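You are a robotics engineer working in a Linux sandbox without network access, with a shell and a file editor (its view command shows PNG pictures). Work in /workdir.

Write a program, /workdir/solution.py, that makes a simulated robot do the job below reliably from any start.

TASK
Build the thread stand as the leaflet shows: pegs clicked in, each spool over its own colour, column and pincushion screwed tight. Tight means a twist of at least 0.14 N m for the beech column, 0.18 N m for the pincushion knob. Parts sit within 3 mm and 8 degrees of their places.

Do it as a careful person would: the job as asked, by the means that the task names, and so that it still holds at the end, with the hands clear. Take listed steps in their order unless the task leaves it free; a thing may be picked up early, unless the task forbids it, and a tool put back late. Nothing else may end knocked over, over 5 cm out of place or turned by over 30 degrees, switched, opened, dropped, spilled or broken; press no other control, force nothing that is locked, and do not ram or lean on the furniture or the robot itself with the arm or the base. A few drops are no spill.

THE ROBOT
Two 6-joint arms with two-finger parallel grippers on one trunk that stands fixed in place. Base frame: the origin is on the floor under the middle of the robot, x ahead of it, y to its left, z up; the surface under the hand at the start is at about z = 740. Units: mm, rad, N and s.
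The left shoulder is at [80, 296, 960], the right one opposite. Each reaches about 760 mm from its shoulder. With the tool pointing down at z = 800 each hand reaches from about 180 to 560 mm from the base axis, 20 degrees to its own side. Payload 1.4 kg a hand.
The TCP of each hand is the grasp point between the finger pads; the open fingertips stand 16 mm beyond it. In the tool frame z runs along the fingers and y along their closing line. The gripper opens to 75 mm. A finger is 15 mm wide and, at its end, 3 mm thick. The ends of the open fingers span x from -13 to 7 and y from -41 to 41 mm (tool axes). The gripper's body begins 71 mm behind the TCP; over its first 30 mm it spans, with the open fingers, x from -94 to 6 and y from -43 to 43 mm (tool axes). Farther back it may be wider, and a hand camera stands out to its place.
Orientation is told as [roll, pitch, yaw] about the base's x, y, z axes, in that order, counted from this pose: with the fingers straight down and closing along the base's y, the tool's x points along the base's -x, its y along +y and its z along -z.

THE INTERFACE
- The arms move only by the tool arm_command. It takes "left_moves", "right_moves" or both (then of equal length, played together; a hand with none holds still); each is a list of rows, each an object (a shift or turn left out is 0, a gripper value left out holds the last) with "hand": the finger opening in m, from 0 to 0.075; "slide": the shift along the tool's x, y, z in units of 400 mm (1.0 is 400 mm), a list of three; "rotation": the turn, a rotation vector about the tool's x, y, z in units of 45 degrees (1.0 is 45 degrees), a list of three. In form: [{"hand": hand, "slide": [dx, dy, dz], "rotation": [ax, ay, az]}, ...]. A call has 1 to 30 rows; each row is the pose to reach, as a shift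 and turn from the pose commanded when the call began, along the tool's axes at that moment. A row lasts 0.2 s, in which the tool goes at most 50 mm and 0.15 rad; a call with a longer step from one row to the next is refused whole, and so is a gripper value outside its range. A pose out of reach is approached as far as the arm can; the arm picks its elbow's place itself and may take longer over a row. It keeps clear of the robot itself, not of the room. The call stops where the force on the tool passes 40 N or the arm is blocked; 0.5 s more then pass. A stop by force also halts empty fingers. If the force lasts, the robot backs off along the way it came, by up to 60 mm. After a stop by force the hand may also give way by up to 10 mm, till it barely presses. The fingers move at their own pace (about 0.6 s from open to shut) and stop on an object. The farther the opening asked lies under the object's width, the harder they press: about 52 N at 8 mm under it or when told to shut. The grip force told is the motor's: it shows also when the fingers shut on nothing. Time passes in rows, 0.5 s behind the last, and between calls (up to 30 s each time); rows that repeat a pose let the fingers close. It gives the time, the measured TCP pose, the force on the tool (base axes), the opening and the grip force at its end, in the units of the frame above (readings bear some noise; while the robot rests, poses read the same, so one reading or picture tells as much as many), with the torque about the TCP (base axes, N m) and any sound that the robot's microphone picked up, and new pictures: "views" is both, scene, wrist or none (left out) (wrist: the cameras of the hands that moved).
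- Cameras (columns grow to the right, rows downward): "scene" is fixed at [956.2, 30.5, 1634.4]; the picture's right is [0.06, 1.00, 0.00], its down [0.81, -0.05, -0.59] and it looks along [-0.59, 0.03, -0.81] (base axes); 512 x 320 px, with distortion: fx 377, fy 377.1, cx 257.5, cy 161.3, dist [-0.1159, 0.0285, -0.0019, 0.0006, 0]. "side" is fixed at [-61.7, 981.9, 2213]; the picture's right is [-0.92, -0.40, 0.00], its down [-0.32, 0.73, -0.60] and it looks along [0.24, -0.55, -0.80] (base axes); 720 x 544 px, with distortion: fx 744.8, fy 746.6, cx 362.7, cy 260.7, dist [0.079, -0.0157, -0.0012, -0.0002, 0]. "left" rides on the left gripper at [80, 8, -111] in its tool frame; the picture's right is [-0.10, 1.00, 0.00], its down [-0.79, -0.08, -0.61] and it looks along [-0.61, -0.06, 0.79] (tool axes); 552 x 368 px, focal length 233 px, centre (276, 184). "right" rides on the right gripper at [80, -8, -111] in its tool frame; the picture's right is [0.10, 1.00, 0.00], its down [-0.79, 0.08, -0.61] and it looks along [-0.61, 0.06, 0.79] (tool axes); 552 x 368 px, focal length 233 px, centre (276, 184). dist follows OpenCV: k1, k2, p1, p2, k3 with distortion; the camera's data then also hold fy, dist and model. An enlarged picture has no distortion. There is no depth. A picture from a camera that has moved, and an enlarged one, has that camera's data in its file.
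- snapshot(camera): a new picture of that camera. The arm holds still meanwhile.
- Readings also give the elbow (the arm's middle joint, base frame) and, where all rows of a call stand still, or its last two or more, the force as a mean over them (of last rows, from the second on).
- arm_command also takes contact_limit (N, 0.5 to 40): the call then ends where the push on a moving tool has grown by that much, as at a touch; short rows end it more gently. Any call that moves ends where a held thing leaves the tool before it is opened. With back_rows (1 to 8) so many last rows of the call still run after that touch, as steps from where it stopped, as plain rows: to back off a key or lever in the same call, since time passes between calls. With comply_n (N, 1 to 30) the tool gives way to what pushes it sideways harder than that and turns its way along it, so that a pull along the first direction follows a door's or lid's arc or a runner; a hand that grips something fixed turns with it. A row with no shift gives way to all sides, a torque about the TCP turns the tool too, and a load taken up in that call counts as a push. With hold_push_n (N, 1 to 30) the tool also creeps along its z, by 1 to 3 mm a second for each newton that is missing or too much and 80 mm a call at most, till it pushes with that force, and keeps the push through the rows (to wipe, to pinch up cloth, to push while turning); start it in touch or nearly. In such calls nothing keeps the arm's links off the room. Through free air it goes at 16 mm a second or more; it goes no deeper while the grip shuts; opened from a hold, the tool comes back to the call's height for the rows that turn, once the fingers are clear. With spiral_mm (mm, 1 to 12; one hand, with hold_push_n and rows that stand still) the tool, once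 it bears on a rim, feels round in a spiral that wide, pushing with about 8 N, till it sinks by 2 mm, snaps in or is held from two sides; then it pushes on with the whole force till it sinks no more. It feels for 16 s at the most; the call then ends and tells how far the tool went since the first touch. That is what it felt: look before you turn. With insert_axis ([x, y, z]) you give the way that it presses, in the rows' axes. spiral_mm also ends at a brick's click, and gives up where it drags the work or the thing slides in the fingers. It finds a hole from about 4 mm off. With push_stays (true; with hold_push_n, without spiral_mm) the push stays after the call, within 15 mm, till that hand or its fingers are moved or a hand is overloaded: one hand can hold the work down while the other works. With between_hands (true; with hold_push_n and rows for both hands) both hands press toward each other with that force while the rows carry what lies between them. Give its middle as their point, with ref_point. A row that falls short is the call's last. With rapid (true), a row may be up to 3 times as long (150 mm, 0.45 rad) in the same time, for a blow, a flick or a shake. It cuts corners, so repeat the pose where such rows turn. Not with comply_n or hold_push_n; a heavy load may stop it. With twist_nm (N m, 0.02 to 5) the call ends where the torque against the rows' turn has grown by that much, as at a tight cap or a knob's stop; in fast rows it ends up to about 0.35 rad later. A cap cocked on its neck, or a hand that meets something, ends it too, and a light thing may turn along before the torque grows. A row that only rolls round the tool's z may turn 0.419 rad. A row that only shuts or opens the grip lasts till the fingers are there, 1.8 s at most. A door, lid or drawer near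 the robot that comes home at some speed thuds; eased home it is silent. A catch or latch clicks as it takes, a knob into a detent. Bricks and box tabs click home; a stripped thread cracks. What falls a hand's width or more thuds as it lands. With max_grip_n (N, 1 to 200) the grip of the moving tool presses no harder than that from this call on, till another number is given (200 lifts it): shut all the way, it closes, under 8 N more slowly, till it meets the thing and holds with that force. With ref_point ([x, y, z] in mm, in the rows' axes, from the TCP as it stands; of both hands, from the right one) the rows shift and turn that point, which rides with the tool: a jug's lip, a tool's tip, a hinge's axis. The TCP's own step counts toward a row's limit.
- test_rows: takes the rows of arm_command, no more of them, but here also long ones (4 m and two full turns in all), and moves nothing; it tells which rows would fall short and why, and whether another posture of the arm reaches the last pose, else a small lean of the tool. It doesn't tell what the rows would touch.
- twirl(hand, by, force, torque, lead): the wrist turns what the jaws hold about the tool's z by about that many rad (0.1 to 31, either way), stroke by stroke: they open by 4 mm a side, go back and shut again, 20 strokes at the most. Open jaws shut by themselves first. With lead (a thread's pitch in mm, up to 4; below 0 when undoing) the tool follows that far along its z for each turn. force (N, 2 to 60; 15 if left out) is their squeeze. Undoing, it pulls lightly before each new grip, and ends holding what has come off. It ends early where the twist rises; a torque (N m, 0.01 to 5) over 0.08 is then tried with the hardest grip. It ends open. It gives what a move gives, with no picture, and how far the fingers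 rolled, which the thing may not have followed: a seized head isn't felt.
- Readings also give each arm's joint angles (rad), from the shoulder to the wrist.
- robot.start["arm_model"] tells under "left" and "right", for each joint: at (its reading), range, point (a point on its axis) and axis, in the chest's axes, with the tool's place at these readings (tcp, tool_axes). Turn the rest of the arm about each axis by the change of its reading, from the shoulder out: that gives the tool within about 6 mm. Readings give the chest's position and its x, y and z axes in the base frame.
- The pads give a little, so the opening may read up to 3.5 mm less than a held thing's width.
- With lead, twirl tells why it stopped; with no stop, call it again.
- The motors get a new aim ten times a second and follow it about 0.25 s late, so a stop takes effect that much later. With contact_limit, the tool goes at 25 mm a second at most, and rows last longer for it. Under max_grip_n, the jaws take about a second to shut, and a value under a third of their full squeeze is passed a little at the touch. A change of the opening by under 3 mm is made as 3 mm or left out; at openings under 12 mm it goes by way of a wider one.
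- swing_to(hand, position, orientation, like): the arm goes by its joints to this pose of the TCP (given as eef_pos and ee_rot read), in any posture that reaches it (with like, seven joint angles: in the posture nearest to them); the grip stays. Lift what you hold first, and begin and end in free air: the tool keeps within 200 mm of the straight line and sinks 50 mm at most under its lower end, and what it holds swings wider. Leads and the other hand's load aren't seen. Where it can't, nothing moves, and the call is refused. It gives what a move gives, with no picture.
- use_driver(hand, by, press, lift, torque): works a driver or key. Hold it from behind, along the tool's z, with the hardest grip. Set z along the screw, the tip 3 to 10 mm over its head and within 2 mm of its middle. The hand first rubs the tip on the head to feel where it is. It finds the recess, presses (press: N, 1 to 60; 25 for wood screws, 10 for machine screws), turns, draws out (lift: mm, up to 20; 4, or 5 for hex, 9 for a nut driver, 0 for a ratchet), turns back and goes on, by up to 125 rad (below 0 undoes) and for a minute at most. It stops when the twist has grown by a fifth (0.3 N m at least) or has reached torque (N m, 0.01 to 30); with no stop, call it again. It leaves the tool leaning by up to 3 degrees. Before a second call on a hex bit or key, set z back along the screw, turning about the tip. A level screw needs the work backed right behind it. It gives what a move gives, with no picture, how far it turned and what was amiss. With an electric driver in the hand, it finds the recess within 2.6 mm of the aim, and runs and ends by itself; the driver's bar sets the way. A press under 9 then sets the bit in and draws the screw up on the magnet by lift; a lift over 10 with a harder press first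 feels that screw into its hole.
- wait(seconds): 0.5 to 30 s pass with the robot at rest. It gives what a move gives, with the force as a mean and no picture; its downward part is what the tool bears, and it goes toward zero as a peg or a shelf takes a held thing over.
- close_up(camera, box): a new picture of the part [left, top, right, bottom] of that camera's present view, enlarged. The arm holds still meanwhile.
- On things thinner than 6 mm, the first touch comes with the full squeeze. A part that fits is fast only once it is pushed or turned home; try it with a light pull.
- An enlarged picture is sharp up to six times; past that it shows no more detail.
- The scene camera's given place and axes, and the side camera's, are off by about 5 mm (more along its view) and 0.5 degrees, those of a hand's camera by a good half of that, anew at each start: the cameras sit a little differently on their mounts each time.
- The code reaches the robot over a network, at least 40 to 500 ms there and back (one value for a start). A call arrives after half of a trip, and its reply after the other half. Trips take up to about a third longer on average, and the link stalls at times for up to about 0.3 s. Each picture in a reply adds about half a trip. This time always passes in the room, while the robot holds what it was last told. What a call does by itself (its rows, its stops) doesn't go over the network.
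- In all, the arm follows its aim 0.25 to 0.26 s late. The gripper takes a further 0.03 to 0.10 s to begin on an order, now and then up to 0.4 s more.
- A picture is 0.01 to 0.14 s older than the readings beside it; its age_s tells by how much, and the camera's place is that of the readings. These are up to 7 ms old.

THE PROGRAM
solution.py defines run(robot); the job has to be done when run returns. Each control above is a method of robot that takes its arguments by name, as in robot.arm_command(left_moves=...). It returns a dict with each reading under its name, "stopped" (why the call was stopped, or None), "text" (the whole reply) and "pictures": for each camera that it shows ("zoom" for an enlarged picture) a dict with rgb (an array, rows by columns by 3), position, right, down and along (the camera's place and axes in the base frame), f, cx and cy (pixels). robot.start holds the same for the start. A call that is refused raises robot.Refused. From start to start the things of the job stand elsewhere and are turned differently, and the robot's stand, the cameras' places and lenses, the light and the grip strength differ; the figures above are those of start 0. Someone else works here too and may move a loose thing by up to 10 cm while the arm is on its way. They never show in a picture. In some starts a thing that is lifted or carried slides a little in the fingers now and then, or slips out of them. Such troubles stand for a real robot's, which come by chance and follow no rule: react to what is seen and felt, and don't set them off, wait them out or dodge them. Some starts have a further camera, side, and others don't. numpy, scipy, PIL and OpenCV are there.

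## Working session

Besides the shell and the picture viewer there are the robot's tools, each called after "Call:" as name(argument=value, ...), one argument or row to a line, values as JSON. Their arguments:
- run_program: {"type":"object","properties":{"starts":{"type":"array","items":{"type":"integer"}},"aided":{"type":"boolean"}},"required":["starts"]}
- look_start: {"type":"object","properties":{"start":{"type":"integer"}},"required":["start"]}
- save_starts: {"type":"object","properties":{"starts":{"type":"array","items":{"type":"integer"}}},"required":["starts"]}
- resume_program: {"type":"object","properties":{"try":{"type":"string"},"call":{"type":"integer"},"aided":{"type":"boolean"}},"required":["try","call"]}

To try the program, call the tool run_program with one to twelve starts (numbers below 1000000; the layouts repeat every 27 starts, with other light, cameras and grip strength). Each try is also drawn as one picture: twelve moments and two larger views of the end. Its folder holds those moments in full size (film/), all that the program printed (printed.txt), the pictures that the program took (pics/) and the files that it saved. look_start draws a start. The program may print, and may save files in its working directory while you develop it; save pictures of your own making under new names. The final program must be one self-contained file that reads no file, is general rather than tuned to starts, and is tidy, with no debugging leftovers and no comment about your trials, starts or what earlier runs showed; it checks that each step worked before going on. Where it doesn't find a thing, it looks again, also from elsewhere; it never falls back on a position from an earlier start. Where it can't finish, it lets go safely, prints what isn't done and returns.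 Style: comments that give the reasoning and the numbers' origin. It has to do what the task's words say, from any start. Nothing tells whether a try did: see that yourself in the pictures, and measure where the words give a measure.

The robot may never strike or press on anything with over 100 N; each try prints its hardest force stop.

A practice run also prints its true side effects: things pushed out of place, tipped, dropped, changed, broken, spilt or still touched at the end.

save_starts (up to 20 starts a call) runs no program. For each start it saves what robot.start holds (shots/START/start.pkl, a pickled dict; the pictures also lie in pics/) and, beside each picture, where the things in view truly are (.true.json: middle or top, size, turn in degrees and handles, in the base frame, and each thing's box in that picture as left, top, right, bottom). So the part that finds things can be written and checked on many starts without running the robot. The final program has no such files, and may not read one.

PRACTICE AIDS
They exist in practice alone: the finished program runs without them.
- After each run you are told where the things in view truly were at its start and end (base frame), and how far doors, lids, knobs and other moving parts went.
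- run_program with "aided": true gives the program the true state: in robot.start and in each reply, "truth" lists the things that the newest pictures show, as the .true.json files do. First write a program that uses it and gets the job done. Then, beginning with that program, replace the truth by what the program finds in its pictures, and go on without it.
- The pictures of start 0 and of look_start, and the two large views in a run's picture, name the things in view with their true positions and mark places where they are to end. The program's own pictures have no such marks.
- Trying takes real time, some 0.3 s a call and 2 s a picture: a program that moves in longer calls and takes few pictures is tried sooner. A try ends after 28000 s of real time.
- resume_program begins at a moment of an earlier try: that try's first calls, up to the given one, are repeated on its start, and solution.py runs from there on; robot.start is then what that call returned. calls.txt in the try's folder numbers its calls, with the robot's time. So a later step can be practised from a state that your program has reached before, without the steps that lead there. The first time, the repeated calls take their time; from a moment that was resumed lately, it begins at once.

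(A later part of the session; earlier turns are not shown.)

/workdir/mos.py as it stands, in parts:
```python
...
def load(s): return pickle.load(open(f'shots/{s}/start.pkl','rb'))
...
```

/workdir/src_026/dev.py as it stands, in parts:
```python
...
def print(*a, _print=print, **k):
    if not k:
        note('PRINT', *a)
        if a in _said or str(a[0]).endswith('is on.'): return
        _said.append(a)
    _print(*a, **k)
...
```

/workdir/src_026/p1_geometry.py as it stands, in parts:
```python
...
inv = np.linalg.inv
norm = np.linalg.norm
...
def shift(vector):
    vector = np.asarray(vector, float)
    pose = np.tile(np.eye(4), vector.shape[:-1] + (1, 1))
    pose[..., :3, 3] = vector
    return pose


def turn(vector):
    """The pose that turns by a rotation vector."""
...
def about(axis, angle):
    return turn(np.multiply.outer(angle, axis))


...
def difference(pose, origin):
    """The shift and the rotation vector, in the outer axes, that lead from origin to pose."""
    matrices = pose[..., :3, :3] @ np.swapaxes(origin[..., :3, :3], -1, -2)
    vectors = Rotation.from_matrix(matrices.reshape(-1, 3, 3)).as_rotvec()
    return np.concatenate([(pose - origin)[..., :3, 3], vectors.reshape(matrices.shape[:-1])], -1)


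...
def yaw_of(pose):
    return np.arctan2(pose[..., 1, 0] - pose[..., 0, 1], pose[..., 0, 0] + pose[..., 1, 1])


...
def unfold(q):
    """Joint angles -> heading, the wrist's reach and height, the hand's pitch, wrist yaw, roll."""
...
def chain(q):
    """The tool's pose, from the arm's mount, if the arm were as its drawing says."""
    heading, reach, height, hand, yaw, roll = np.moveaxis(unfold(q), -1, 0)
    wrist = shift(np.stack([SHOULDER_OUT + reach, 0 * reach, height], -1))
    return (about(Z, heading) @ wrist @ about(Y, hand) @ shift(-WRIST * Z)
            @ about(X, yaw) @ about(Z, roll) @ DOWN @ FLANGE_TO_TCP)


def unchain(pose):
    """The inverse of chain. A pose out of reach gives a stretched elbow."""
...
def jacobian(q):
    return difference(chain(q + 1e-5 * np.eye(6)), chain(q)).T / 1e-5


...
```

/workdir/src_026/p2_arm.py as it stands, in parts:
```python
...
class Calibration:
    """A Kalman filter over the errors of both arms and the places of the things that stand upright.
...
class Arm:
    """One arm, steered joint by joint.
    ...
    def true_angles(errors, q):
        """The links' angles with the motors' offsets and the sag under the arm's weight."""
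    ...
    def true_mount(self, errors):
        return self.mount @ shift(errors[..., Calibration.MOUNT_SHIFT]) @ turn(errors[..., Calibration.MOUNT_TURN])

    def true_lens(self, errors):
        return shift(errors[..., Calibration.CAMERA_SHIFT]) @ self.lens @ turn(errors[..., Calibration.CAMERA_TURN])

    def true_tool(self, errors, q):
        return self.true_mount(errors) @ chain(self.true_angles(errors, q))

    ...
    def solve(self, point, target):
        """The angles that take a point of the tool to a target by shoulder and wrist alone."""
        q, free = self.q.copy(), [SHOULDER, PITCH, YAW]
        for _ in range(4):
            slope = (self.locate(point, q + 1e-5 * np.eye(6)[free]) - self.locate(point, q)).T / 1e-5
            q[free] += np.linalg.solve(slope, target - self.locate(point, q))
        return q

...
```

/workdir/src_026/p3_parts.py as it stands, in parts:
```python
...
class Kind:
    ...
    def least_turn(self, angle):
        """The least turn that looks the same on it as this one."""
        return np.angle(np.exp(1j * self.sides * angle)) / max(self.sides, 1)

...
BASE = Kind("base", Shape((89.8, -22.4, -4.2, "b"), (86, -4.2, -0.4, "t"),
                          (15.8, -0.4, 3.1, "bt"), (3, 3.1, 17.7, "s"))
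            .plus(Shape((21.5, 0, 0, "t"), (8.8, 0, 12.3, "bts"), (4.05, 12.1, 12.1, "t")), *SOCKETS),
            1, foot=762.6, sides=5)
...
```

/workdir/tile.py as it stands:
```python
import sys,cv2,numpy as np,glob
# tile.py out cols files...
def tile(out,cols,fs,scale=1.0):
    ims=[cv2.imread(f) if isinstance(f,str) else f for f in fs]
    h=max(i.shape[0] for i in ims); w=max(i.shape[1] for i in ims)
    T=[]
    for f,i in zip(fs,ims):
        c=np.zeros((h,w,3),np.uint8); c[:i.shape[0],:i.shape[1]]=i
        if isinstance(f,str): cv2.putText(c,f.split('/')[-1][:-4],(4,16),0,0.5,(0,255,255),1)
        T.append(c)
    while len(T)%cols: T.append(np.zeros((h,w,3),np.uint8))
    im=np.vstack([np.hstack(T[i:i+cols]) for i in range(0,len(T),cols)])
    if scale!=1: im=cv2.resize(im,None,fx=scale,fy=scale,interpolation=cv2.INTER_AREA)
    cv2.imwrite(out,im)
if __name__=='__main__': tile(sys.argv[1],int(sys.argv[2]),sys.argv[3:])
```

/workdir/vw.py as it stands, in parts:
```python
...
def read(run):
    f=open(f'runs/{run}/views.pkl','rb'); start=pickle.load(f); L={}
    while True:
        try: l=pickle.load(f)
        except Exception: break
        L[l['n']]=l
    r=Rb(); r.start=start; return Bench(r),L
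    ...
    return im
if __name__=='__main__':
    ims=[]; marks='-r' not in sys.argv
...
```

View /workdir/v/m.png

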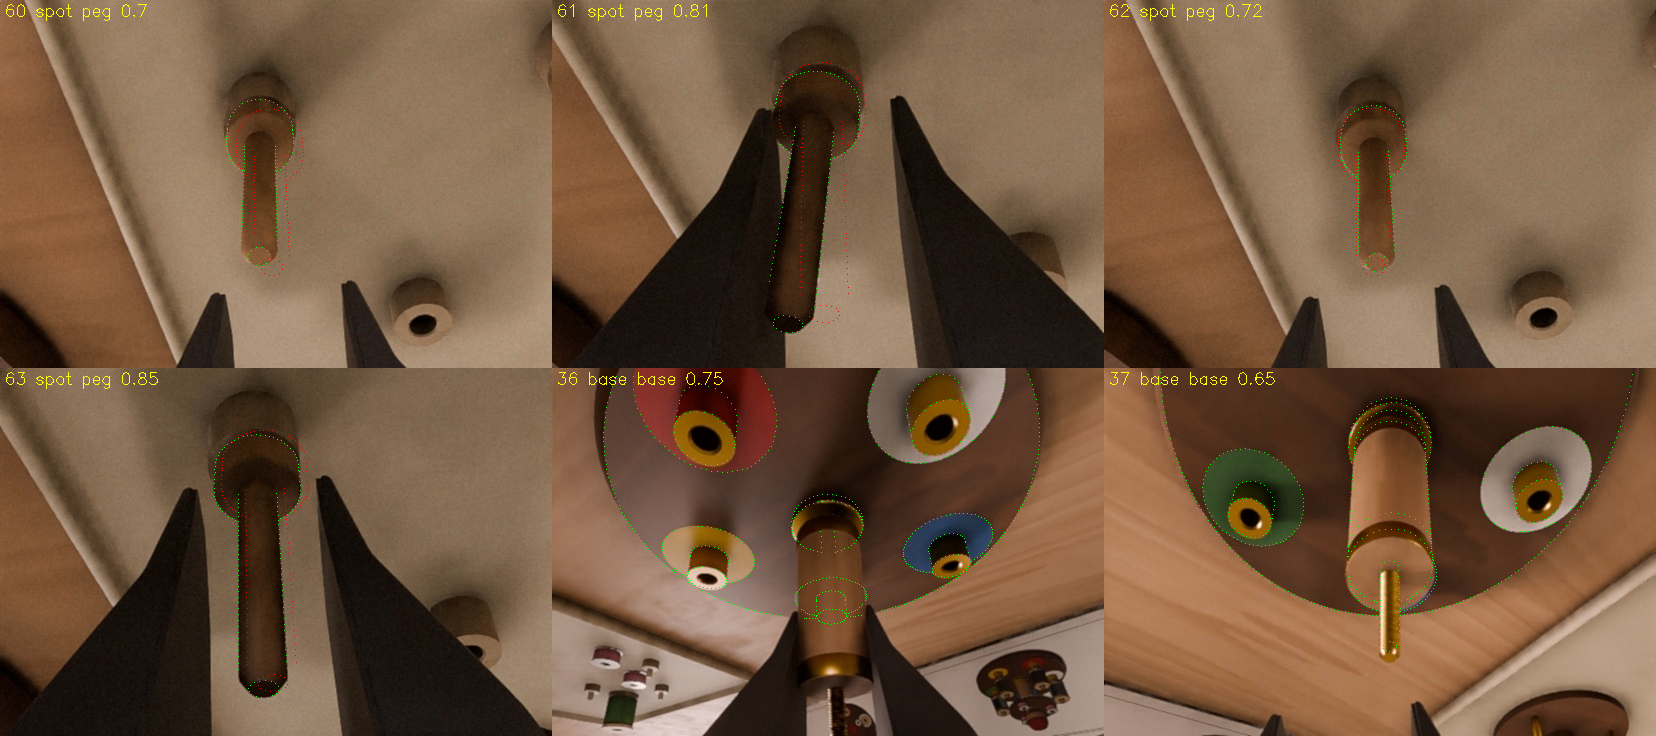

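```bash
cd /workdir && cat off.py | head -30; cat > a7.py <<'E'
"""a7.py RUN side: batch fit of the arm model on all base sightings; residuals"""
import sys
from vw import *
from scipy.optimize import least_squares
np.set_printoptions(linewidth=200,suppress=True,precision=1)
def data(run,side):
    b,L=read(run); a=b.arms[side=='right']; D=[]
    for n,l in L.items():
        if l['kind']=='base' and l['side']==side and l['support']>0.42:
            cam=a.true_tool(l['errors'],l['q'])@a.true_lens(l['errors'])
            t=[t for t in l['truth'] if 'base' in t['name']]
            D.append((n,l['q'],inv(cam)@l['pose'],l['errors'],l['pose'],t[0] if t else None))
    return a,D
if __name__=='__main__':
  for run in sys.argv[1:]:
   for side in ('left','right'):
    a,D=data(run,side); t0=D[8][5]
    D=[d for d in D if d[5] and norm(np.subtract(d[5]['centre'],t0['centre']))<1.5 and abs(d[5]['yaw']-t0['yaw'])<1.5]
    Q=np.array([d[1] for d in D]); R=np.array([d[2] for d in D]); P=D[-1][4]
    def res(x):
        e=difference(a.true_tool(x[:21],Q)@a.true_lens(x[:21])@R, shift([*x[21:23],BASE.foot])@about(Z,x[23]))
        return e
    def f(x): return np.r_[(res(x)/np.repeat([1,.003],3)).ravel(), x[:21]/Calibration.SPREAD]
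    x=least_squares(f,np.r_[D[-1][3],P[:2,3],yaw_of(P)],loss='soft_l1').x
    e=res(x); print(run,side,len(D),'rms',e[:,:3].std(0),np.degrees(e[:,3:].std(0)).round(2),'max',abs(e[:,:3]).max(0))
    print('   off',np.degrees(x[:6]),'sag',np.degrees(x[6:9]),'mount',x[9:12],np.degrees(x[12:15]),'cam',x[15:18],np.degrees(x[18:21]))
    y=D[12][3]; print(' early',np.degrees(y[:6]),'sag',np.degrees(y[6:9]),'mount',y[9:12],np.degrees(y[12:15]),'cam',y[15:18],np.degrees(y[18:21]))
    for i in np.argsort(-norm(e[:,:3],axis=1))[:4]: print('     ',D[i][0],np.degrees(Q[i]),e[i,:3],np.degrees(e[i,3:]))
E
python3 a7.py 026_start1 026_start0 026_start7 026_start12
```

```text
from lib import *
import lib,pickle,time,json,glob
from tile import tile
np.set_printoptions(linewidth=200,suppress=True,precision=2)
class Rb: Refused=Exception
def load(run,state=True):
    D=pickle.load(open(f'runs/{run}/log.pkl','rb')); r=Rb(); r.start=D['start']; b=Bench(r)
    if state and 'state' in D and 'slack' in D['log'][0]:
        drop=[*range(6,12),*range(33,39)]; D['state']=np.delete(D['state'],drop); D['cov']=np.delete(np.delete(D['cov'],drop,0),drop,1)
    if state and 'state' in D: b.calibration.state=D['state'].copy(); b.calibration.covariance=D['cov'].copy()
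    return D,b
def view(b,l,own=False):
    a=b.arms[l['side']=='right']; a.q,a.opening=l['q'],l['opening']
    if own: b.calibration.state[a.slots]=l['errors'] if len(l['errors'])==21 else np.delete(l['errors'],range(6,12))
    return View(a,l['rgb'],l['focal'],l['centre'])
def draw(v,shape,pose,im=None,col=(0,255,0),S=1,solids=None):
    if im is None: im=cv2.resize(v.rgb[...,::-1],None,fx=S,fy=S,interpolation=cv2.INTER_CUBIC).copy()
    pts,_=v.outline(shape,pose,4/S); pts=carry(pose,pts); pts=pts[v.shows(pts,solids)] if len(pts) else pts
    for u in v.project(pts): cv2.circle(im,tuple(np.round((u+.5)*S-.5).astype(int)),0,col,-1)
    return im
026_start1 left 56 rms [3.4 0.6 2.2] [0.2 0.2 0.2] max [10.4  1.8  5.7]
   off [-24.8  -2.5   3.6  -4.1  -0.9  -2.2] sag [ 2.4 -3.3  1.3] mount [-0.   0.  -2.9] [-0.5 -1.1 -0.8] cam [ 0.9  0.9 -3.2] [0.1 0.4 0.2]
 early [ 0.   0.5 -0.3 -3.8 -0.5 -2.6] sag [0.3 0.2 0.2] mount [0. 0. 2.] [ 0.1 -0.6  0. ] cam [-0.9  1.3 -0.1] [0.1 0.2 0.1]
      39 [-31.2  64.2  21.7  85.1  19.4  72.6] [-10.4  -0.1   5.7] [-0.  -0.5 -0.5]
      37 [-31.3  62.9  24.2  84.5  19.1  72.2] [-9.6 -0.5  5.7] [-0.1 -0.3 -0.5]
      245 [-30.8  63.1  24.6  84.2  17.8  61.9] [-9.  -0.2  4.5] [-0.  -0.3 -0.2]
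      246 [-31.3  60.4  24.9  84.9  17.7  62.4] [-8.2 -1.1  5.1] [-0.2 -0.3 -0.3]
026_start1 right 40 rms [0.6 0.5 0.2] [0.1 0.1 0.1] max [1.4 1.1 0.7]
   off [ 0.3  0.   0.3 -1.3  0.2  0.2] sag [ 0.6  0.  -0.1] mount [-0.   0.   2.2] [ 0.1 -0.6  0.1] cam [ 1.9  1.  -2.1] [0.2 0.1 0. ]
 early [-0.4  0.2 -0.2 -1.5  0.   0.1] sag [0.3 0.5 0.1] mount [ 5.  -0.7  2.1] [-0.1 -0.2 -0.1] cam [ 0.2  0.9 -2.1] [0.3 0.  0. ]
      2 [ 45.3  57.7  36.4  72.8 -17.6 -48.9] [ 1.4 -1.  -0.1] [-0.   0.2 -0.2]
      4 [38.4 22.8 99.7 24.5 -0.3 -0.5] [ 1.3 -1.   0. ] [-0.   0.1 -0.1]
      144 [ 44.7  62.1  41.4  48.9  -7.6 -13.2] [1.3 0.2 0.5] [ 0.1 -0.1  0. ]
      133 [30.  51.3 66.  24.8  9.6 10.7] [-1.1  0.8 -0. ] [-0.   0.   0.2]
026_start0 left 55 rms [1.4 0.8 1.3] [0.1 0.2 0.1] max [6.3 2.  6.3]
   off [ 0.7 -1.   1.1 -5.1  0.2 -0.9] sag [1.3 0.3 1.2] mount [-0.  -0.   3.6] [ 0.  -0.9  0.2] cam [ 0.2 -1.  -2. ] [ 0.  -0.1 -0.1]
 early [ 0.  -0.4  0.6 -4.7  0.1 -0.8] sag [0.7 0.4 0.4] mount [0.  0.  1.6] [ 0.2 -0.9  0. ] cam [-0.9 -1.  -2.4] [ 0.2 -0.1 -0.1]
      58 [-25.5  68.8  24.7  83.   -0.2   0.8] [-6.3 -0.1  4.9] [-0.  -0.6  0.3]
      76 [-33.8  67.2  26.   82.7  -1.   -3.4] [-3.  -0.8  6.3] [-0.2 -0.9  0.3]
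      46 [-28.8  62.2  28.5  87.4  -0.    3.1] [-4.6  1.4  4.1] [ 0.1 -0.4  0.3]
      16 [-32.1  40.1  63.1  76.1   9.6  64.1] [ 2.   2.  -0.3] [-0.   0.   0.3]
026_start0 right 35 rms [0.6 0.8 0.4] [0.1 0.1 0.1] max [1.8 2.2 1.4]
   off [-0.   0.6  0.7 -3.5  0.5 -0.8] sag [ 0.4  0.1 -0.1] mount [-0.   0.  -0.2] [ 0.4 -1.3 -0. ] cam [ 3.1  3.  -0.9] [0.1 0.3 0.1]
 early [ 0.   0.3  1.3 -4.2  0.5 -0.9] sag [0.2 0.2 0.1] mount [ 4.2 -2.1  3.6] [ 0.  -0.9 -0. ] cam [2.  3.1 0.4] [0.1 0.2 0.1]
      4 [ 45.3  19.3 104.8  25.1  -0.2  -0.5] [-0.5  2.2  0. ] [ 0.1 -0.   0.2]
      119 [34.7 60.4 42.4 48.9 26.9 39.1] [ 1.8 -0.5 -0.5] [ 0.1 -0.2  0.1]
      163 [38.1 52.7 51.6 57.6 -2.4 -7.2] [0.2 1.7 0. ] [ 0.2 -0.1  0.1]
      153 [50.7 59.2 44.5 59.9  1.4  3.9] [0.  1.7 0.4] [ 0.2 -0.2  0.2]
026_start7 left 52 rms [0.5 0.6 0.2] [0.1 0.1 0.1] max [1.3 1.2 0.7]
   off [-0.   0.8 -0.2 -2.9 -1.7  0.9] sag [0.3 0.5 0.9] mount [ 0. -0.  1.] [ 0.  -1.2 -0. ] cam [ 3.6 -1.5  1. ] [-0.1  0.2  0.2]
 early [ 0.   0.3  0.5 -2.9 -1.5  0.9] sag [0.5 0.2 0.2] mount [ 0.   0.  -0.6] [-0.2 -1.3  0. ] cam [ 2.3 -1.1  1.6] [0.  0.1 0.2]
      111 [-31.3  20.5 105.6  36.1   2.4   2.9] [ 1.3  1.1 -0. ] [ 0.  -0.   0.1]
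      98 [-48.3  40.8  81.4  55.5   0.8   7.1] [-1.1 -1.2  0. ] [-0.1  0.  -0.2]
      108 [-31.4  18.3 105.6  35.9   2.5   2.9] [ 1.1  1.1 -0.2] [ 0.1 -0.   0.1]
      69 [-47.8  31.1 105.7  46.2   1.4 -64.3] [-0.6 -1.1  0.3] [ 0.   0.  -0.2]
026_start7 right 40 rms [0.6 0.5 0.3] [0.1 0.1 0.1] max [1.5 1.2 0.9]
   off [ 0.1  1.   0.1 -1.6 -0.4  1. ] sag [0.3 0.5 0.3] mount [-0.  -0.  -0.4] [ 0.  -1.4  0. ] cam [-2.7 -4.6 -0.7] [-0.1 -0.   0. ]
 early [-0.2  0.3  1.4 -2.1 -0.4  1.2] sag [0.5 0.1 0.1] mount [ 2.7 -3.1  1.4] [ 0.2 -1.4 -0.1] cam [-3.7 -4.2  1.5] [ 0.1 -0.   0.1]
      138 [ 40.2  40.2  78.7  53.2  -2.5 -22.2] [ 1.5 -0.5 -0.1] [ 0.  -0.1 -0.2]
      200 [ 52.   44.5  63.2  62.5  -1.4 -14.4] [0.3 1.1 0.9] [0.1 0.  0.1]
      4 [ 49.3   7.  115.1  31.1   0.6  -3. ] [-1.2  0.5  0.2] [-0.   0.1 -0.1]
      229 [ 57.7  31.2  66.6  67.1 -15.7 -48.1] [ 0.8 -1.   0.3] [-0.   0.  -0.2]
026_start12 left 43 rms [0.6 0.6 0.3] [0.1 0.1 0.1] max [1.4 1.4 0.6]
   off [-0.   1.4  0.   4.1 -0.9 -1.2] sag [0.3 0.5 0.7] mount [ 0.   0.  -3.3] [ 0.1 -2.  -0. ] cam [ 0.2  1.6 -0.3] [0.1 0.  0. ]
 early [ 0.   1.2  0.5  4.2 -0.8 -1. ] sag [0.4 0.3 0.3] mount [ 0.   0.  -5.2] [-0.1 -2.1  0. ] cam [-0.5  1.5 -0.9] [ 0.2  0.1 -0. ]
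      29 [-51.4  41.3  78.7  55.5  -1.3  -2.4] [1.3 1.4 0. ] [-0.1 -0.   0.2]
      50 [-42.1  33.6  99.7  42.9  -0.8  26.1] [-1.4 -0.9 -0.3] [-0.1  0.1 -0.2]
      27 [-51.4  40.5  76.9  56.9  -2.   -2.4] [ 0.6  1.3 -0.2] [-0.   0.   0.1]
      74 [-51.5  58.   44.4  73.5  -0.7   1.2] [1.3 0.1 0.2] [-0.  -0.1  0. ]
026_start12 right 88 rms [0.5 0.6 0.3] [0.1 0.1 0.2] max [1.4 2.4 1.7]
   off [-0.3 -0.4  0.2  2.6  0.5  0.2] sag [ 0.7 -0.2  1.4] mount [ 0.  -0.  -5.2] [-0.3 -0.4 -0.1] cam [-3.1  1.5 -1.2] [0.  0.1 0. ]
 early [-0.1 -0.2  0.6  2.   0.5  0.4] sag [0.5 0.3 0.3] mount [-9.9 -4.  -0.8] [-0.2 -0.4 -0.2] cam [-4.4  1.6  0.5] [0.2 0.1 0. ]
      312 [55.1 33.7 72.7 71.8 -0.2 55.2] [1.  2.4 1.7] [ 0.  -0.3 -0.1]
      120 [45.8 45.4 68.6 56.  -0.8 -4.6] [-1.2  1.4 -0.9] [-0.  -0.1  0.3]
      210 [ 40.4  36.4  80.4  61.9   0.2 -40.2] [-1.4  1.   0.1] [ 0.1 -0.1  0.2]
      305 [ 44.8  33.1  73.9  69.6  -0.1 -48.1] [ 0.4 -1.3 -0. ] [-0.2  0.2 -0.3]
```

```bash
cd /workdir && ls runs/026_start1/pics | head -8; ls runs/026_start1/pics | wc -l; cat > a8.py <<'E'
import sys
from vw import *
np.set_printoptions(linewidth=200,suppress=True,precision=1)
for run in sys.argv[1:]:
    b,L=read(run); F=sorted(glob.glob(f'runs/{run}/pics/*zoom*.json')); print(run,len(F),len(L))
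    J={int(f.split('/')[-1].split('_')[0]):json.load(open(f)) for f in F}
    if not J: continue
    print(list(J)[:12],[l['call'] for l in L.values()][:12]); print(J[list(J)[0]])
E
python3 a8.py 026_start1
```

```text
000_left.json
000_left.png
000_right.json
000_right.png
000_scene.json
000_scene.png
000_side.json
000_side.png
592
026_start1 292 284
[7, 10, 11, 14, 15, 17, 18, 19, 22, 24, 27, 29] [5, 8, 11, 14, 17, 19, 21, 23, 25, 27, 29, 31]
{'position': [256.0, -139.0, 1090.0], 'right': [-0.6989, 0.715, -0.0189], 'down': [0.4031, 0.4156, 0.8153], 'along': [0.5908, 0.5622, -0.5787], 'f': 361.4, 'cx': 303.9, 'cy': 285.3, 'age_s': 0.032}
```

```bash
cd /workdir && cat > a8.py <<'E'
import sys
from vw import *
np.set_printoptions(linewidth=200,suppress=True,precision=1)
for run in sys.argv[1:]:
    b,L=read(run); F=glob.glob(f'runs/{run}/pics/*zoom*.json')
    J=[json.load(open(f)) for f in sorted(F,key=lambda f:int(f.split('/')[-1].split('_')[0]))]
    k=0; out=[]
    for n,l in L.items():
        k0=k
        while k<len(J) and (abs(J[k]['f']-l['focal'])>.2 or abs(J[k]['cx']-l['centre'][0])>.2 or abs(J[k]['cy']-l['centre'][1])>.2): k+=1
        if k==len(J): k=k0; continue
        a=b.arms[l['side']=='right']; cam=a.mount@chain(l['q'])@a.lens
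        C=shift(J[k]['position']); C[:3,:3]=Rotation.from_matrix(np.transpose([J[k][x] for x in ('right','down','along')])).as_matrix()
        e=difference(C,cam); out.append((norm(e[:3]),n,l['side'][0],np.degrees(l['q']),e[:3],np.degrees(e[3:]),1e3*(unchain(inv(a.mount)@C@inv(a.lens))-l['q']))); k+=1
    print(run,len(out),np.percentile([o[0] for o in out],[50,90,99]))
    for o in sorted(out,key=lambda o:-o[0])[:6]: print('  ',*o[1:])
    for o in out:
        if o[1] in (37,39,245) and run.endswith('t1'): print(' *',*o[1:])
E
python3 a8.py 026_start1 026_start0; grep -E "^(8[5-9]|9[0-9]|10[0-2]) " runs/026_start1/plays.txt | cut -c1-200
```

```text
026_start1 284 [0.6 1.2 1.6]
   69 l [-23.8  61.3  44.1  56.2  -3.9  -9.8] [1.2 0.1 1.7] [ 0.  -0.4  0.1] [ 0.9  0.7 -9.6  2.9  2.7 -0.4]
   244 r [34.9 54.4 48.4 49.7 14.5 22.6] [-0.7 -1.  -1.4] [-0.4  0.3 -0.1] [-0.5  3.2  1.2  4.5 -2.8  0.2]
   106 l [-39.4  55.1  63.1  65.4   2.2 -78.3] [ 0.4  0.5 -1.6] [-0.2  0.1 -0. ] [ 1.7  1.1  2.5 -3.8 -3.6 -2.2]
   83 l [-36.2  65.2  30.9  68.7   0.5   3.3] [0.8 1.4 0.1] [0.1 0.  0.1] [ 3.1 -1.1  2.1 -0.1  0.2 -2.2]
   84 l [-36.2  65.2  30.9  68.7   0.5   3.3] [0.8 1.4 0.1] [0.1 0.  0.1] [ 3.1 -1.1  2.1 -0.1  0.2 -2.2]
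   274 l [-31.1  57.3  29.9  79.3  12.   36.4] [0.6 1.5 0.1] [0.1 0.2 0. ] [ 3.3  1.7 -2.5  3.5 -1.3 -2.6]
 * 37 l [-31.3  62.9  24.2  84.5  19.1  72.2] [ 1.3  0.7 -0.6] [-0.1  0.   0.3] [ 3.   1.6 -0.1 -1.1 -1.1  2.2]
 * 39 l [-31.2  64.2  21.7  85.1  19.4  72.6] [0.8 0.3 0.4] [-0.2 -0.1  0.1] [ 1.9 -0.6  0.2 -2.7 -2.3 -0.3]
 * 245 l [-30.8  63.1  24.6  84.2  17.8  61.9] [ 0.3 -0.   1. ] [-0.2 -0.1 -0.1] [ 0.4  1.9 -7.7  2.  -2.1 -1.8]
026_start0 316 [0.6 1.  1.5]
   76 l [-33.8  67.2  26.   82.7  -1.   -3.4] [-0.3  1.2 -2. ] [ 0.3  0.5 -0. ] [ 1.6 -1.4 15.5 -3.6 -1.1 -1.8]
   77 l [-33.8  67.2  26.   82.7  -1.   -3.4] [-0.3  1.2 -2. ] [ 0.3  0.5 -0. ] [ 1.6 -1.4 15.5 -3.6 -1.1 -1.8]
   97 l [-16.8  54.2  64.6  65.7   0.2  49.4] [ 0.3  0.5 -1.5] [0.2 0.1 0. ] [ 1.   3.8 -1.3 -0.   3.1 -0.3]
   57 l [-25.1  65.4  42.4  67.2  -0.4   0.4] [-0.6 -0.7 -1.3] [ 0.1  0.3 -0.1] [-1.9  4.8 -2.   2.5 -0.6  0.9]
   250 r [42.7 46.6 62.2 43.5  8.1 13.1] [-0.8 -0.7 -1. ] [-0.4  0.3 -0.1] [ 0.1  2.2  1.5  3.7 -2.1 -0.9]
   19 l [-22.8  41.1  52.6  73.   -0.4   2.3] [ 0.5  1.3 -0.2] [ 0.1  0.1 -0.1] [ 2.7  1.3 -0.6  1.6 -0.3 -3.8]
86 l relax leave 2 -512.9 818.2 1339.1 547.0 20.4 64.7 | 0.0 0.0 0.0 0.0 0.0 0.0 | 2.3 0.9 1.4 1.8 -2.6 1.3 | 0.4 -0.8 0.5
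87 l relax leave 4 -510.6 819.1 1340.6 548.8 17.8 65.9 | 0.0 0.0 0.0 0.0 0.0 0.0 | -1.2 0.2 -0.1 -0.3 0.1 0.5 | -0.6 -0.9 -0.3
88 l glide line 15 -511.7 819.3 1340.4 548.5 17.9 66.4 | 1.0 -77.5 -186.7 264.1 -0.5 -0.9 | -0.2 -73.8 -183.0 260.9 -0.7 -2.5 | 7.6 -3.9 3.2
89 l glide travel 24 -512.0 745.5 1157.4 809.4 17.2 64.0 | -29.0 381.6 -767.1 660.6 315.4 1201.5 | -34.8 352.5 -735.4 666.1 316.9 1196.4 | -4.6 3.4 1.1
91 l glide travel 28 -546.7 1098.0 422.1 1475.5 334.1 1260.4 | 22.7 -637.6 707.8 -159.8 -326.0 -1198.9 | 31.8 -640.4 714.5 -168.1 -322.7 -1195.8 | 0.4 0.3 -0.1
93 l relax recover 2 -514.9 457.6 1136.6 1307.4 11.4 64.5 | 0.0 0.0 0.0 0.0 0.0 0.0 | -0.2 1.1 -1.1 1.8 1.0 0.9 | 1.0 -0.8 0.4
94 l glide travel 29 -515.2 458.7 1135.5 1309.2 12.4 65.4 | -26.0 670.1 -745.2 160.8 320.1 1200.2 | -30.0 661.2 -756.5 176.9 326.5 1202.5 | -10.4 6.0 -0.9
96 l glide travel 28 -545.1 1119.9 379.1 1486.0 338.9 1267.8 | 20.9 -667.0 765.3 -177.5 -330.9 -1206.5 | 27.8 -669.9 766.0 -180.3 -329.2 -1202.0 | 6.0 -2.8 3.0
98 l relax recover 2 -517.4 450.0 1145.0 1305.7 9.7 65.8 | 0.0 0.0 0.0 0.0 0.0 0.0 | 0.4 1.5 -1.9 1.8 1.3 -1.0 | 3.7 -1.5 2.2
99 l glide travel 30 -517.0 451.4 1143.2 1307.6 11.0 64.8 | -24.9 677.2 -752.9 162.4 321.4 1201.4 | -26.9 681.3 -703.2 151.0 327.6 1203.1 | 7.9 -5.1 0.7
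101 l glide line 8 -543.9 1132.7 439.9 1458.6 338.6 1267.9 | -10.0 -0.8 -79.6 61.4 -0.7 13.6 | -1.1 -24.6 13.3 23.9 -1.3 9.8 | 4.3 -0.3 0.6
```

```bash
cd /workdir && cat > a9.py <<'E'
from a7 import *
for run,side in (('026_start1','left'),('026_start0','left'),('024_start1','left'),('026_start1','right')):
    a,D=data(run,side); t0=D[12][5]
    D=[d for d in D if d[5] and norm(np.subtract(d[5]['centre'],t0['centre']))<1.5 and abs(d[5]['yaw']-t0['yaw'])<1.5]
    Q=np.array([d[1] for d in D]); R=np.array([d[2] for d in D]); P=D[-1][4]; ok=(Q[:,2]>.7)&(Q[:,3]<1.3)
    S=Calibration.SPREAD.copy(); S[Calibration.DATUM]*=.01
    def res(x): return difference(a.true_tool(x[:21],Q)@a.true_lens(x[:21])@R, shift([*x[21:23],BASE.foot])@about(Z,x[23]))
    def f(x): return np.r_[(res(x)/np.repeat([1,.003],3))[ok].ravel(), x[:21]/S]
    x=least_squares(f,np.r_[D[12][3],P[:2,3],yaw_of(P)],loss='soft_l1').x
    e=res(x); print(run,side,ok.sum(),'rms',e[ok,:3].std(0))
    print('   off',np.degrees(x[:6]),'sag',np.degrees(x[6:9]),'mount',x[9:12],np.degrees(x[12:15]),'cam',x[15:18],np.degrees(x[18:21]))
    T=shift([*x[21:23],BASE.foot])@about(Z,x[23])@inv(R)@inv(a.true_lens(x[:21]))
    qa=a.true_angles(x[:21],Q); M=a.true_tool(x[:21],Q)
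    for i in np.argsort(Q[:,2])[:14]:
        u=unfold(qa[i]); W=a.true_mount(x[:21])@about(Z,u[0])@shift([20+u[1],0,u[2]])
        d=difference(inv(W)@T[i]@inv(M[i])@W,np.eye(4)); r=u[1:3]/norm(u[1:3])
        print('     ',D[i][0],np.degrees(Q[i]),'wrist: along %.1f perp %.1f side %.1f'%(d[0]*r[0]+d[2]*r[1],-d[0]*r[1]+d[2]*r[0],d[1]),np.degrees(d[3:]))
E
python3 a9.py
```

```text
026_start1 left 35 rms [1.2 0.8 1.1]
   off [-0.  -0.7  0.9 -4.1 -0.8 -2.1] sag [ 1.2 -0.4  0.4] mount [ 0.  -0.   1.9] [ 0.3 -0.9 -0. ] cam [ 1.4  1.5 -0.9] [0.  0.3 0.2]
      39 [-31.2  64.2  21.7  85.1  19.4  72.6] wrist: along 7.1 perp -10.2 side 12.8 [-0.6  0.7  0.5]
      37 [-31.3  62.9  24.2  84.5  19.1  72.2] wrist: along 6.1 perp -9.8 side 11.5 [-0.4  0.7  0.6]
      245 [-30.8  63.1  24.6  84.2  17.8  61.9] wrist: along 6.3 perp -8.6 side 10.6 [-0.4  0.6  0.3]
      73 [-23.5  67.6  24.7  72.2  -3.6 -10.3] wrist: along 7.0 perp -9.4 side 7.6 [-0.3  0.7  0.5]
      246 [-31.3  60.4  24.9  84.9  17.7  62.4] wrist: along 5.8 perp -9.2 side 9.9 [-0.3  0.8  0.4]
      41 [-31.2  64.9  25.2  83.6  19.4  72.6] wrist: along 6.1 perp -8.0 side 10.5 [-0.4  0.7  0.5]
      42 [-31.2  63.5  26.   84.9  19.3  73.2] wrist: along 5.8 perp -8.3 side 9.6 [-0.4  0.8  0.4]
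      63 [-29.3  67.3  27.1  61.7  -6.  -10.5] wrist: along 6.0 perp -8.1 side 7.8 [-0.2  0.6  0.6]
      83 [-36.2  65.2  30.9  68.7   0.5   3.3] wrist: along 3.7 perp -5.5 side 6.8 [-0.2  0.4  0.2]
      47 [-28.1  65.5  35.7  76.5 -18.4 -68.9] wrist: along 2.8 perp -4.8 side 4.7 [-0.2  0.3  0.3]
      59 [-28.3  65.9  37.5  51.   -6.5 -11.4] wrist: along 3.1 perp -3.4 side 2.6 [-0.1  0.3  0.3]
      44 [-28.1  66.   38.4  73.7 -16.3 -68.7] wrist: along 2.0 perp -3.9 side 3.1 [-0.1  0.2  0.1]
      45 [-27.9  64.6  39.   73.7 -17.3 -68.2] wrist: along 1.9 perp -3.4 side 2.4 [-0.1  0.2  0.1]
      48 [-27.7  64.   39.6  73.6 -17.4 -68.6] wrist: along 1.3 perp -3.4 side 3.2 [-0.2  0.2  0.1]
026_start0 left 47 rms [0.7 0.7 0.6]
   off [ 0.  -0.4  0.8 -5.   0.2 -0.9] sag [1.  0.3 1.3] mount [-0.  -0.   3.5] [-0. -1.  0.] cam [ 0.2 -1.2 -2.3] [ 0.  -0.1 -0.1]
      58 [-25.5  68.8  24.7  83.   -0.2   0.8] wrist: along 8.0 perp -8.4 side 3.5 [-0.2  0.6 -0.3]
      76 [-33.8  67.2  26.   82.7  -1.   -3.4] wrist: along 5.4 perp -9.2 side 3.9 [-0.3  0.9 -0.4]
      46 [-28.8  62.2  28.5  87.4  -0.    3.1] wrist: along 5.5 perp -6.9 side 2.7 [-0.3  0.4 -0.3]
      56 [-25.3  64.1  42.   67.8  -0.7   0.4] wrist: along 3.0 perp -2.5 side 1.6 [-0.1  0.3 -0.1]
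      57 [-25.1  65.4  42.4  67.2  -0.4   0.4] wrist: along 3.0 perp -3.2 side -0.6 [-0.2  0.3 -0.3]
      75 [-33.4  64.8  43.5  66.9  -1.4  -3.8] wrist: along 1.2 perp -1.6 side -0.9 [-0.   0.1 -0.3]
      72 [-33.6  62.9  43.7  66.3  -1.5  -3.8] wrist: along 0.9 perp -1.0 side 1.2 [ 0.1  0.1 -0. ]
      74 [-33.5  62.9  43.7  67.3  -1.8  -3.8] wrist: along 1.1 perp -0.8 side 0.2 [-0.   0.1 -0.1]
      54 [-25.3  60.7  45.1  66.3  -0.7   0.4] wrist: along 1.6 perp -1.4 side 1.8 [-0.   0.2 -0. ]
      70 [-33.5  61.1  46.9  66.3  -1.5  -4. ] wrist: along -0.1 perp 0.0 side 0.1 [0. 0. 0.]
      68 [-33.4  59.7  49.7  63.1  -1.6  -3.9] wrist: along -0.8 perp 0.7 side -0.4 [ 0.1 -0.1 -0.1]
      66 [-33.3  58.   51.2  62.5  -2.   -4.1] wrist: along -1.0 perp 1.2 side -1.8 [ 0.2 -0.1 -0. ]
      251 [-26.8  44.1  55.2  83.4   9.6  83.6] wrist: along -0.6 perp 0.3 side -0.8 [0.1 0.1 0.3]
      98 [-16.6  52.   57.5  75.8   0.2  49.3] wrist: along -1.0 perp 0.7 side -1.6 [ 0.1 -0.1 -0.1]
024_start1 left 51 rms [1.  0.8 0.9]
   off [-0.  -1.3  1.6 -4.3 -0.8 -2. ] sag [ 1.5 -1.2  0.5] mount [-0.  -0.   0.6] [ 0.3 -0.8 -0. ] cam [ 1.1  1.4 -3. ] [0.1 0.3 0.2]
      62 [-28.6  69.8  19.7  68.5 -11.2 -21.3] wrist: along 7.7 perp -10.1 side 8.8 [-0.3  0.6  0.5]
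      35 [-30.9  65.   22.8  84.8  19.2  72.6] wrist: along 6.1 perp -8.6 side 9.7 [-0.3  0.6  0.4]
      36 [-31.6  64.9  24.1  86.   19.1  73.7] wrist: along 5.6 perp -8.1 side 10.4 [-0.2  0.7  0.4]
      106 [-35.9  64.7  31.8  67.8   0.6   1.6] wrist: along 3.2 perp -4.1 side 5.0 [-0.1  0.2  0.1]
      56 [-27.9  69.6  31.8  55.6 -11.6 -22.2] wrist: along 4.6 perp -4.6 side 4.5 [-0.1  0.4  0.5]
      96 [-23.   62.9  35.2  64.6  -1.4  -1. ] wrist: along 3.6 perp -4.5 side 3.2 [-0.1  0.4  0.2]
      61 [-28.3  69.   36.4  52.3 -11.6 -21.6] wrist: along 3.3 perp -2.9 side 3.4 [-0.   0.4  0.4]
      58 [-28.4  68.1  36.7  53.2 -11.8 -21.6] wrist: along 3.3 perp -2.7 side 2.2 [0.1 0.3 0.3]
      60 [-28.7  67.3  37.4  52.3 -10.3 -21.5] wrist: along 2.9 perp -2.9 side 4.8 [-0.1  0.3  0.4]
      40 [-27.6  65.   38.1  74.6 -18.  -69.2] wrist: along 1.5 perp -2.9 side 2.2 [-0.2  0.2  0.1]
      37 [-27.9  64.7  38.4  74.3 -17.1 -67.6] wrist: along 1.2 perp -2.9 side 2.7 [-0.1  0.2  0.2]
      44 [-27.4  64.3  39.7  73.5 -18.5 -69.7] wrist: along 0.7 perp -3.2 side 2.5 [-0.2  0.1  0.1]
      39 [-27.6  64.5  39.9  72.9 -18.2 -68.7] wrist: along 0.8 perp -2.2 side 2.0 [-0.1  0.1  0.1]
      41 [-27.4  64.4  40.2  73.  -18.3 -69.1] wrist: along 0.8 perp -2.4 side 2.2 [-0.1  0.1  0.1]
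026_start1 right 37 rms [0.6 0.5 0.2]
   off [ 0.  -0.2  0.3 -1.2  0.2  0.2] sag [ 0.6 -0.  -0.2] mount [-0.  -0.   1.5] [ 0.  -0.5  0. ] cam [ 1.3  1.6 -2.3] [ 0.2 -0.  -0.1]
      2 [ 45.3  57.7  36.4  72.8 -17.6 -48.9] wrist: along -2.1 perp 0.5 side 2.8 [-0.1 -0.3  0.2]
      139 [ 44.8  60.6  38.7  51.8  -7.1 -13.2] wrist: along -0.4 perp -0.3 side 0.3 [ 0.  -0.2  0.1]
      142 [ 44.8  60.5  39.4  51.   -8.  -13.3] wrist: along -0.5 perp -0.2 side 0.1 [-0.  -0.1  0.1]
      144 [ 44.7  62.1  41.4  48.9  -7.6 -13.2] wrist: along -0.5 perp -0.3 side 1.2 [-0.   0.1 -0. ]
      145 [ 44.9  61.5  42.3  48.   -7.5 -13.2] wrist: along -0.8 perp -0.3 side -0.5 [ 0.1 -0.2  0. ]
      239 [35.1 54.4 43.6 54.6 13.5 22.4] wrist: along -0.1 perp 0.0 side 0.1 [-0.  -0.1 -0. ]
      227 [36.1 55.9 44.2 61.1 -0.5 -1.3] wrist: along 0.6 perp 0.2 side -0.4 [-0.1  0.1 -0.1]
      221 [36.1 53.3 44.7 59.8 -0.4 -1.4] wrist: along 0.6 perp -0.3 side -0.7 [ 0.   0.1 -0. ]
      213 [ 42.6  56.1  45.2  51.6  -8.6 -15.3] wrist: along 3.9 perp -0.5 side 2.6 [-0.3  0.6 -0.2]
      207 [ 42.6  53.6  45.4  50.7  -8.2 -15.2] wrist: along -0.9 perp -0.1 side 0.9 [-0.  -0.2  0. ]
      224 [36.  54.2 45.7 59.  -0.3 -1.3] wrist: along -0.1 perp 0.3 side 0.5 [-0. -0. -0.]
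      226 [36.  56.3 45.7 59.  -0.5 -1.3] wrist: along 0.4 perp -0.3 side -0.0 [-0.1  0.  -0. ]
      3 [30.5 51.5 46.2 68.5 17.5 48.6] wrist: along 0.1 perp 0.1 side 0.4 [-0.   0.  -0.1]
      212 [ 42.7  56.7  47.6  49.1  -8.9 -15.3] wrist: along 1.0 perp -0.4 side 0.9 [-0.2  0.1 -0.1]
```

```bash
cd /workdir && cat > a10.py <<'E'
from a7 import *
import os
SETS=[]
for run in ('026_start1','024_start1','026_start0','024_start0','026_start7','024_start7','026_start12','024_start12'):
  for side in ('left','right'):
    a,D=data(run,side)
    if len(D)<15: continue
    t0=D[12][5]
    D=[d for d in D if d[5] and norm(np.subtract(d[5]['centre'],t0['centre']))<1.5 and abs(d[5]['yaw']-t0['yaw'])<1.5]
    SETS.append((run,side,a.mount,a.lens,np.array([d[1] for d in D]),np.array([d[2] for d in D]),D[-1][4],t0,D[5][3],[d[0] for d in D]))
pickle.dump(SETS,open('v/sets.pkl','wb'))
E
python3 a10.py; cat > a11.py <<'E'
from off import *
from scipy.optimize import least_squares
np.set_printoptions(linewidth=200,suppress=True,precision=1)
for run,side,mount,lens,Q,R,P,t0,e0,N in pickle.load(open('v/sets.pkl','rb')):
    a=Arm.__new__(Arm); a.mount,a.lens=mount,lens
    yaw=np.radians(t0['yaw']-90); yaw=yaw_of(P)+BASE.least_turn(yaw-yaw_of(P))
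    B=shift([*t0['centre'][:2],BASE.foot])@about(Z,yaw); ok=Q[:,2]>.95
    S=Calibration.SPREAD.copy(); S[0]=1e-4; S[9:12]=30
    res=lambda x: difference(a.true_tool(x,Q)@a.true_lens(x)@R,B)
    x=least_squares(lambda x: np.r_[(res(x)/np.repeat([1,.003],3))[ok].ravel(), x/S],e0*0,loss='soft_l1').x
    e=res(x); print(run,side,ok.sum(),len(ok),'min elbow %.0f'%np.degrees(Q[:,2].min()),'off',np.degrees(x[1:6]),'sag',np.degrees(x[6:9]),'mount',x[9:12],np.degrees(x[12:15]))
    rows=[]
    for i in np.argsort(Q[:,2])[:14:2]:
        T=chain(Q[i]); dq=np.linalg.solve(jacobian(Q[i]),difference(shift(x[9:12])@turn(x[12:15])@T,T))
        x0=x.copy(); x0[9:15]=0; full=e[i]-res(x0)[i]; w=np.repeat([1,300],3)
        fr=(e[i]*w)@(full*w)/norm(full*w)**2
        rows.append('E%.0f dq%.2f f%.2f r%.1f'%(np.degrees(Q[i,2]),dq[2],fr,norm((e[i]-fr*full)[:3])))
    print('     ',' | '.join(rows))
E
python3 a11.py
```

```text
026_start1 left 22 56 min elbow 22 off [ 1.6 -0.9 -3.5 -0.7 -2.1] sag [-0.1  0.3  0.6] mount [-15.3   5.3   3. ] [ 0.1 -1.1 -0.3]
      E22 dq0.74 f0.74 r6.5 | E25 dq0.55 f0.64 r5.8 | E25 dq0.52 f0.61 r6.2 | E26 dq0.49 f0.58 r5.7 | E31 dq0.36 f0.50 r4.9 | E38 dq0.28 f0.36 r2.4 | E39 dq0.27 f0.30 r1.6
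026_start1 right 21 40 min elbow 36 off [-0.2 -0.4 -0.5  0.3  0.3] sag [0.6 0.1 0. ] mount [-7.6  2.3 -1.2] [ 0.1 -0.4 -0.5]
      E36 dq0.07 f0.04 r3.2 | E39 dq0.07 f0.15 r1.0 | E42 dq0.06 f0.10 r1.0 | E44 dq0.07 f0.02 r0.9 | E45 dq0.06 f0.08 r1.4 | E46 dq0.07 f-0.01 r0.8 | E46 dq0.08 f0.00 r1.1
024_start1 left 21 66 min elbow 20 off [ 1.  -0.  -3.7 -0.7 -2.1] sag [ 0.2 -0.2  0.6] mount [-15.    2.9   1.7] [ 0.  -1.1 -0.1]
      E20 dq1.01 f0.90 r5.0 | E24 dq0.54 f0.69 r6.4 | E32 dq0.35 f0.54 r3.7 | E36 dq0.28 f0.40 r3.7 | E37 dq0.26 f0.42 r4.4 | E38 dq0.25 f0.33 r2.4 | E40 dq0.24 f0.28 r2.1
024_start1 right 30 39 min elbow 36 off [ 0.   0.5 -1.3 -0.   0.2] sag [ 0.5  0.1 -0.1] mount [-4.7  2.2  0.4] [ 0.3 -0.8 -0.4]
      E36 dq0.03 f0.06 r1.3 | E41 dq0.03 f0.04 r0.5 | E43 dq0.02 f0.11 r0.9 | E46 dq0.04 f0.04 r2.1 | E46 dq0.04 f-0.07 r0.6 | E56 dq0.03 f0.11 r0.7 | E57 dq0.03 f0.01 r0.7
026_start0 left 43 55 min elbow 25 off [ 1.  -0.6 -4.4  0.2 -0.8] sag [0.2 0.6 0.9] mount [-19.3  -0.5   2.9] [ 0.  -0.9  0.1]
      E25 dq0.64 f0.59 r1.0 | E29 dq0.44 f0.47 r2.3 | E42 dq0.26 f0.22 r2.5 | E44 dq0.22 f0.16 r1.0 | E45 dq0.23 f0.18 r0.8 | E50 dq0.19 f0.04 r0.4 | E55 dq0.15 f0.00 r0.6
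026_start0 right 14 35 min elbow 37 off [ 0.6 -0.7 -2.7  0.2 -0.4] sag [0.1 0.1 0. ] mount [-15.5  -0.8  -1.5] [-0.1 -0.3 -0.2]
      E37 dq0.17 f0.27 r2.3 | E42 dq0.21 f-0.09 r1.4 | E43 dq0.16 f0.04 r0.2 | E43 dq0.16 f0.04 r0.4 | E45 dq0.15 f0.06 r1.1 | E47 dq0.18 f0.03 r1.9 | E50 dq0.14 f0.04 r1.0
024_start0 left 82 96 min elbow 26 off [ 0.1 -0.3 -4.9  0.2 -0.8] sag [0.2 0.9 0.7] mount [-18.6  -0.5   6.6] [ 0.4 -0.2  0.1]
      E26 dq0.48 f0.43 r2.5 | E38 dq0.23 f0.19 r1.8 | E44 dq0.22 f0.16 r1.3 | E46 dq0.21 f0.14 r0.8 | E47 dq0.20 f0.11 r1.1 | E50 dq0.18 f0.08 r0.4 | E50 dq0.17 f-0.01 r0.9
024_start0 right 8 24 min elbow 37 off [ 1.2  0.4 -3.1  0.7 -0.7] sag [ 0.3  0.  -0. ] mount [-13.3  -1.5  -0.6] [ 0.5 -1.5 -0.1]
      E37 dq0.15 f0.05 r5.0 | E40 dq0.16 f0.02 r0.9 | E41 dq0.15 f0.01 r1.1 | E42 dq0.15 f0.06 r1.0 | E44 dq0.17 f0.05 r1.8 | E45 dq0.17 f0.05 r2.6 | E47 dq0.15 f0.07 r3.5
026_start7 left 50 52 min elbow 52 off [ 0.8 -0.2 -2.9 -1.7  0.9] sag [0.3 0.5 0.9] mount [-13.5   1.6   0.9] [ 0.  -1.2  0.9]
      E52 dq0.13 f0.02 r0.7 | E61 dq0.11 f-0.01 r0.4 | E61 dq0.11 f-0.01 r0.1 | E62 dq0.11 f-0.01 r1.3 | E62 dq0.11 f-0.03 r1.2 | E65 dq0.09 f-0.03 r0.4 | E73 dq0.09 f0.03 r0.8
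026_start7 right 40 40 min elbow 55 off [ 1.   0.1 -1.6 -0.4  1. ] sag [0.3 0.5 0.3] mount [-1.6 -3.2 -0.5] [ 0.  -1.4  0.6]
      E55 dq0.04 f0.00 r0.3 | E57 dq0.04 f0.07 r1.2 | E58 dq0.03 f-0.03 r0.7 | E60 dq0.03 f-0.03 r0.5 | E61 dq0.03 f-0.02 r0.6 | E63 dq0.03 f0.02 r0.4 | E63 dq0.03 f0.05 r1.2
024_start7 left 35 35 min elbow 54 off [ 0.7  0.  -2.9 -1.7  0.8] sag [0.3 0.3 0.4] mount [-14.1   0.3   0.5] [ 0.  -1.2  1. ]
      E54 dq0.13 f0.01 r0.7 | E62 dq0.11 f-0.00 r0.8 | E63 dq0.11 f0.00 r0.5 | E63 dq0.09 f0.00 r0.6 | E65 dq0.09 f-0.03 r0.5 | E65 dq0.09 f-0.02 r0.5 | E73 dq0.08 f0.00 r0.2
026_start12 left 38 43 min elbow 44 off [ 1.4  0.2  4.1 -0.9 -1.2] sag [0.3 0.4 0.7] mount [19.   2.7 -3.3] [ 0.1 -1.9 -0.1]
      E44 dq-0.12 f0.05 r0.3 | E53 dq-0.10 f-0.00 r0.4 | E53 dq-0.10 f-0.00 r1.1 | E66 dq-0.05 f-0.02 r0.7 | E72 dq-0.07 f0.02 r0.5 | E72 dq-0.09 f-0.01 r0.6 | E72 dq-0.05 f-0.02 r0.4
026_start12 right 88 88 min elbow 62 off [-0.4  0.2  2.6  0.5  0.2] sag [ 0.7 -0.2  1.4] mount [ 9.7 -1.8 -5.4] [-0.3 -0.4 -0.1]
      E62 dq-0.02 f0.01 r0.6 | E65 dq-0.02 f0.00 r0.7 | E68 dq-0.02 f-0.06 r0.7 | E68 dq-0.02 f-0.05 r0.2 | E69 dq-0.03 f-0.07 r1.7 | E70 dq-0.03 f0.02 r0.9 | E73 dq-0.01 f-0.01 r3.1
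024_start12 left 42 45 min elbow 50 off [ 1.3  0.4  3.8 -0.8 -1.2] sag [0.3 0.4 0.8] mount [19.2  2.3 -2.8] [ 0.2 -1.8 -0.2]
      E50 dq-0.11 f0.07 r0.3 | E53 dq-0.10 f0.03 r0.3 | E56 dq-0.10 f-0.02 r0.7 | E67 dq-0.09 f0.00 r0.7 | E72 dq-0.07 f-0.02 r0.5 | E72 dq-0.07 f-0.02 r0.1 | E72 dq-0.09 f-0.01 r0.5
024_start12 right 47 47 min elbow 56 off [ 0.5 -0.7  2.5  0.7  0.4] sag [0.1 0.4 1.6] mount [ 6.9 -2.1 -2.1] [-0.6 -0.4 -0.4]
      E56 dq-0.01 f-0.07 r0.4 | E68 dq-0.01 f0.03 r0.3 | E69 dq-0.01 f-0.02 r0.5 | E71 dq-0.01 f-0.00 r0.4 | E71 dq-0.02 f-0.00 r0.4 | E73 dq-0.01 f-0.00 r0.4 | E74 dq-0.02 f0.02 r0.3
```

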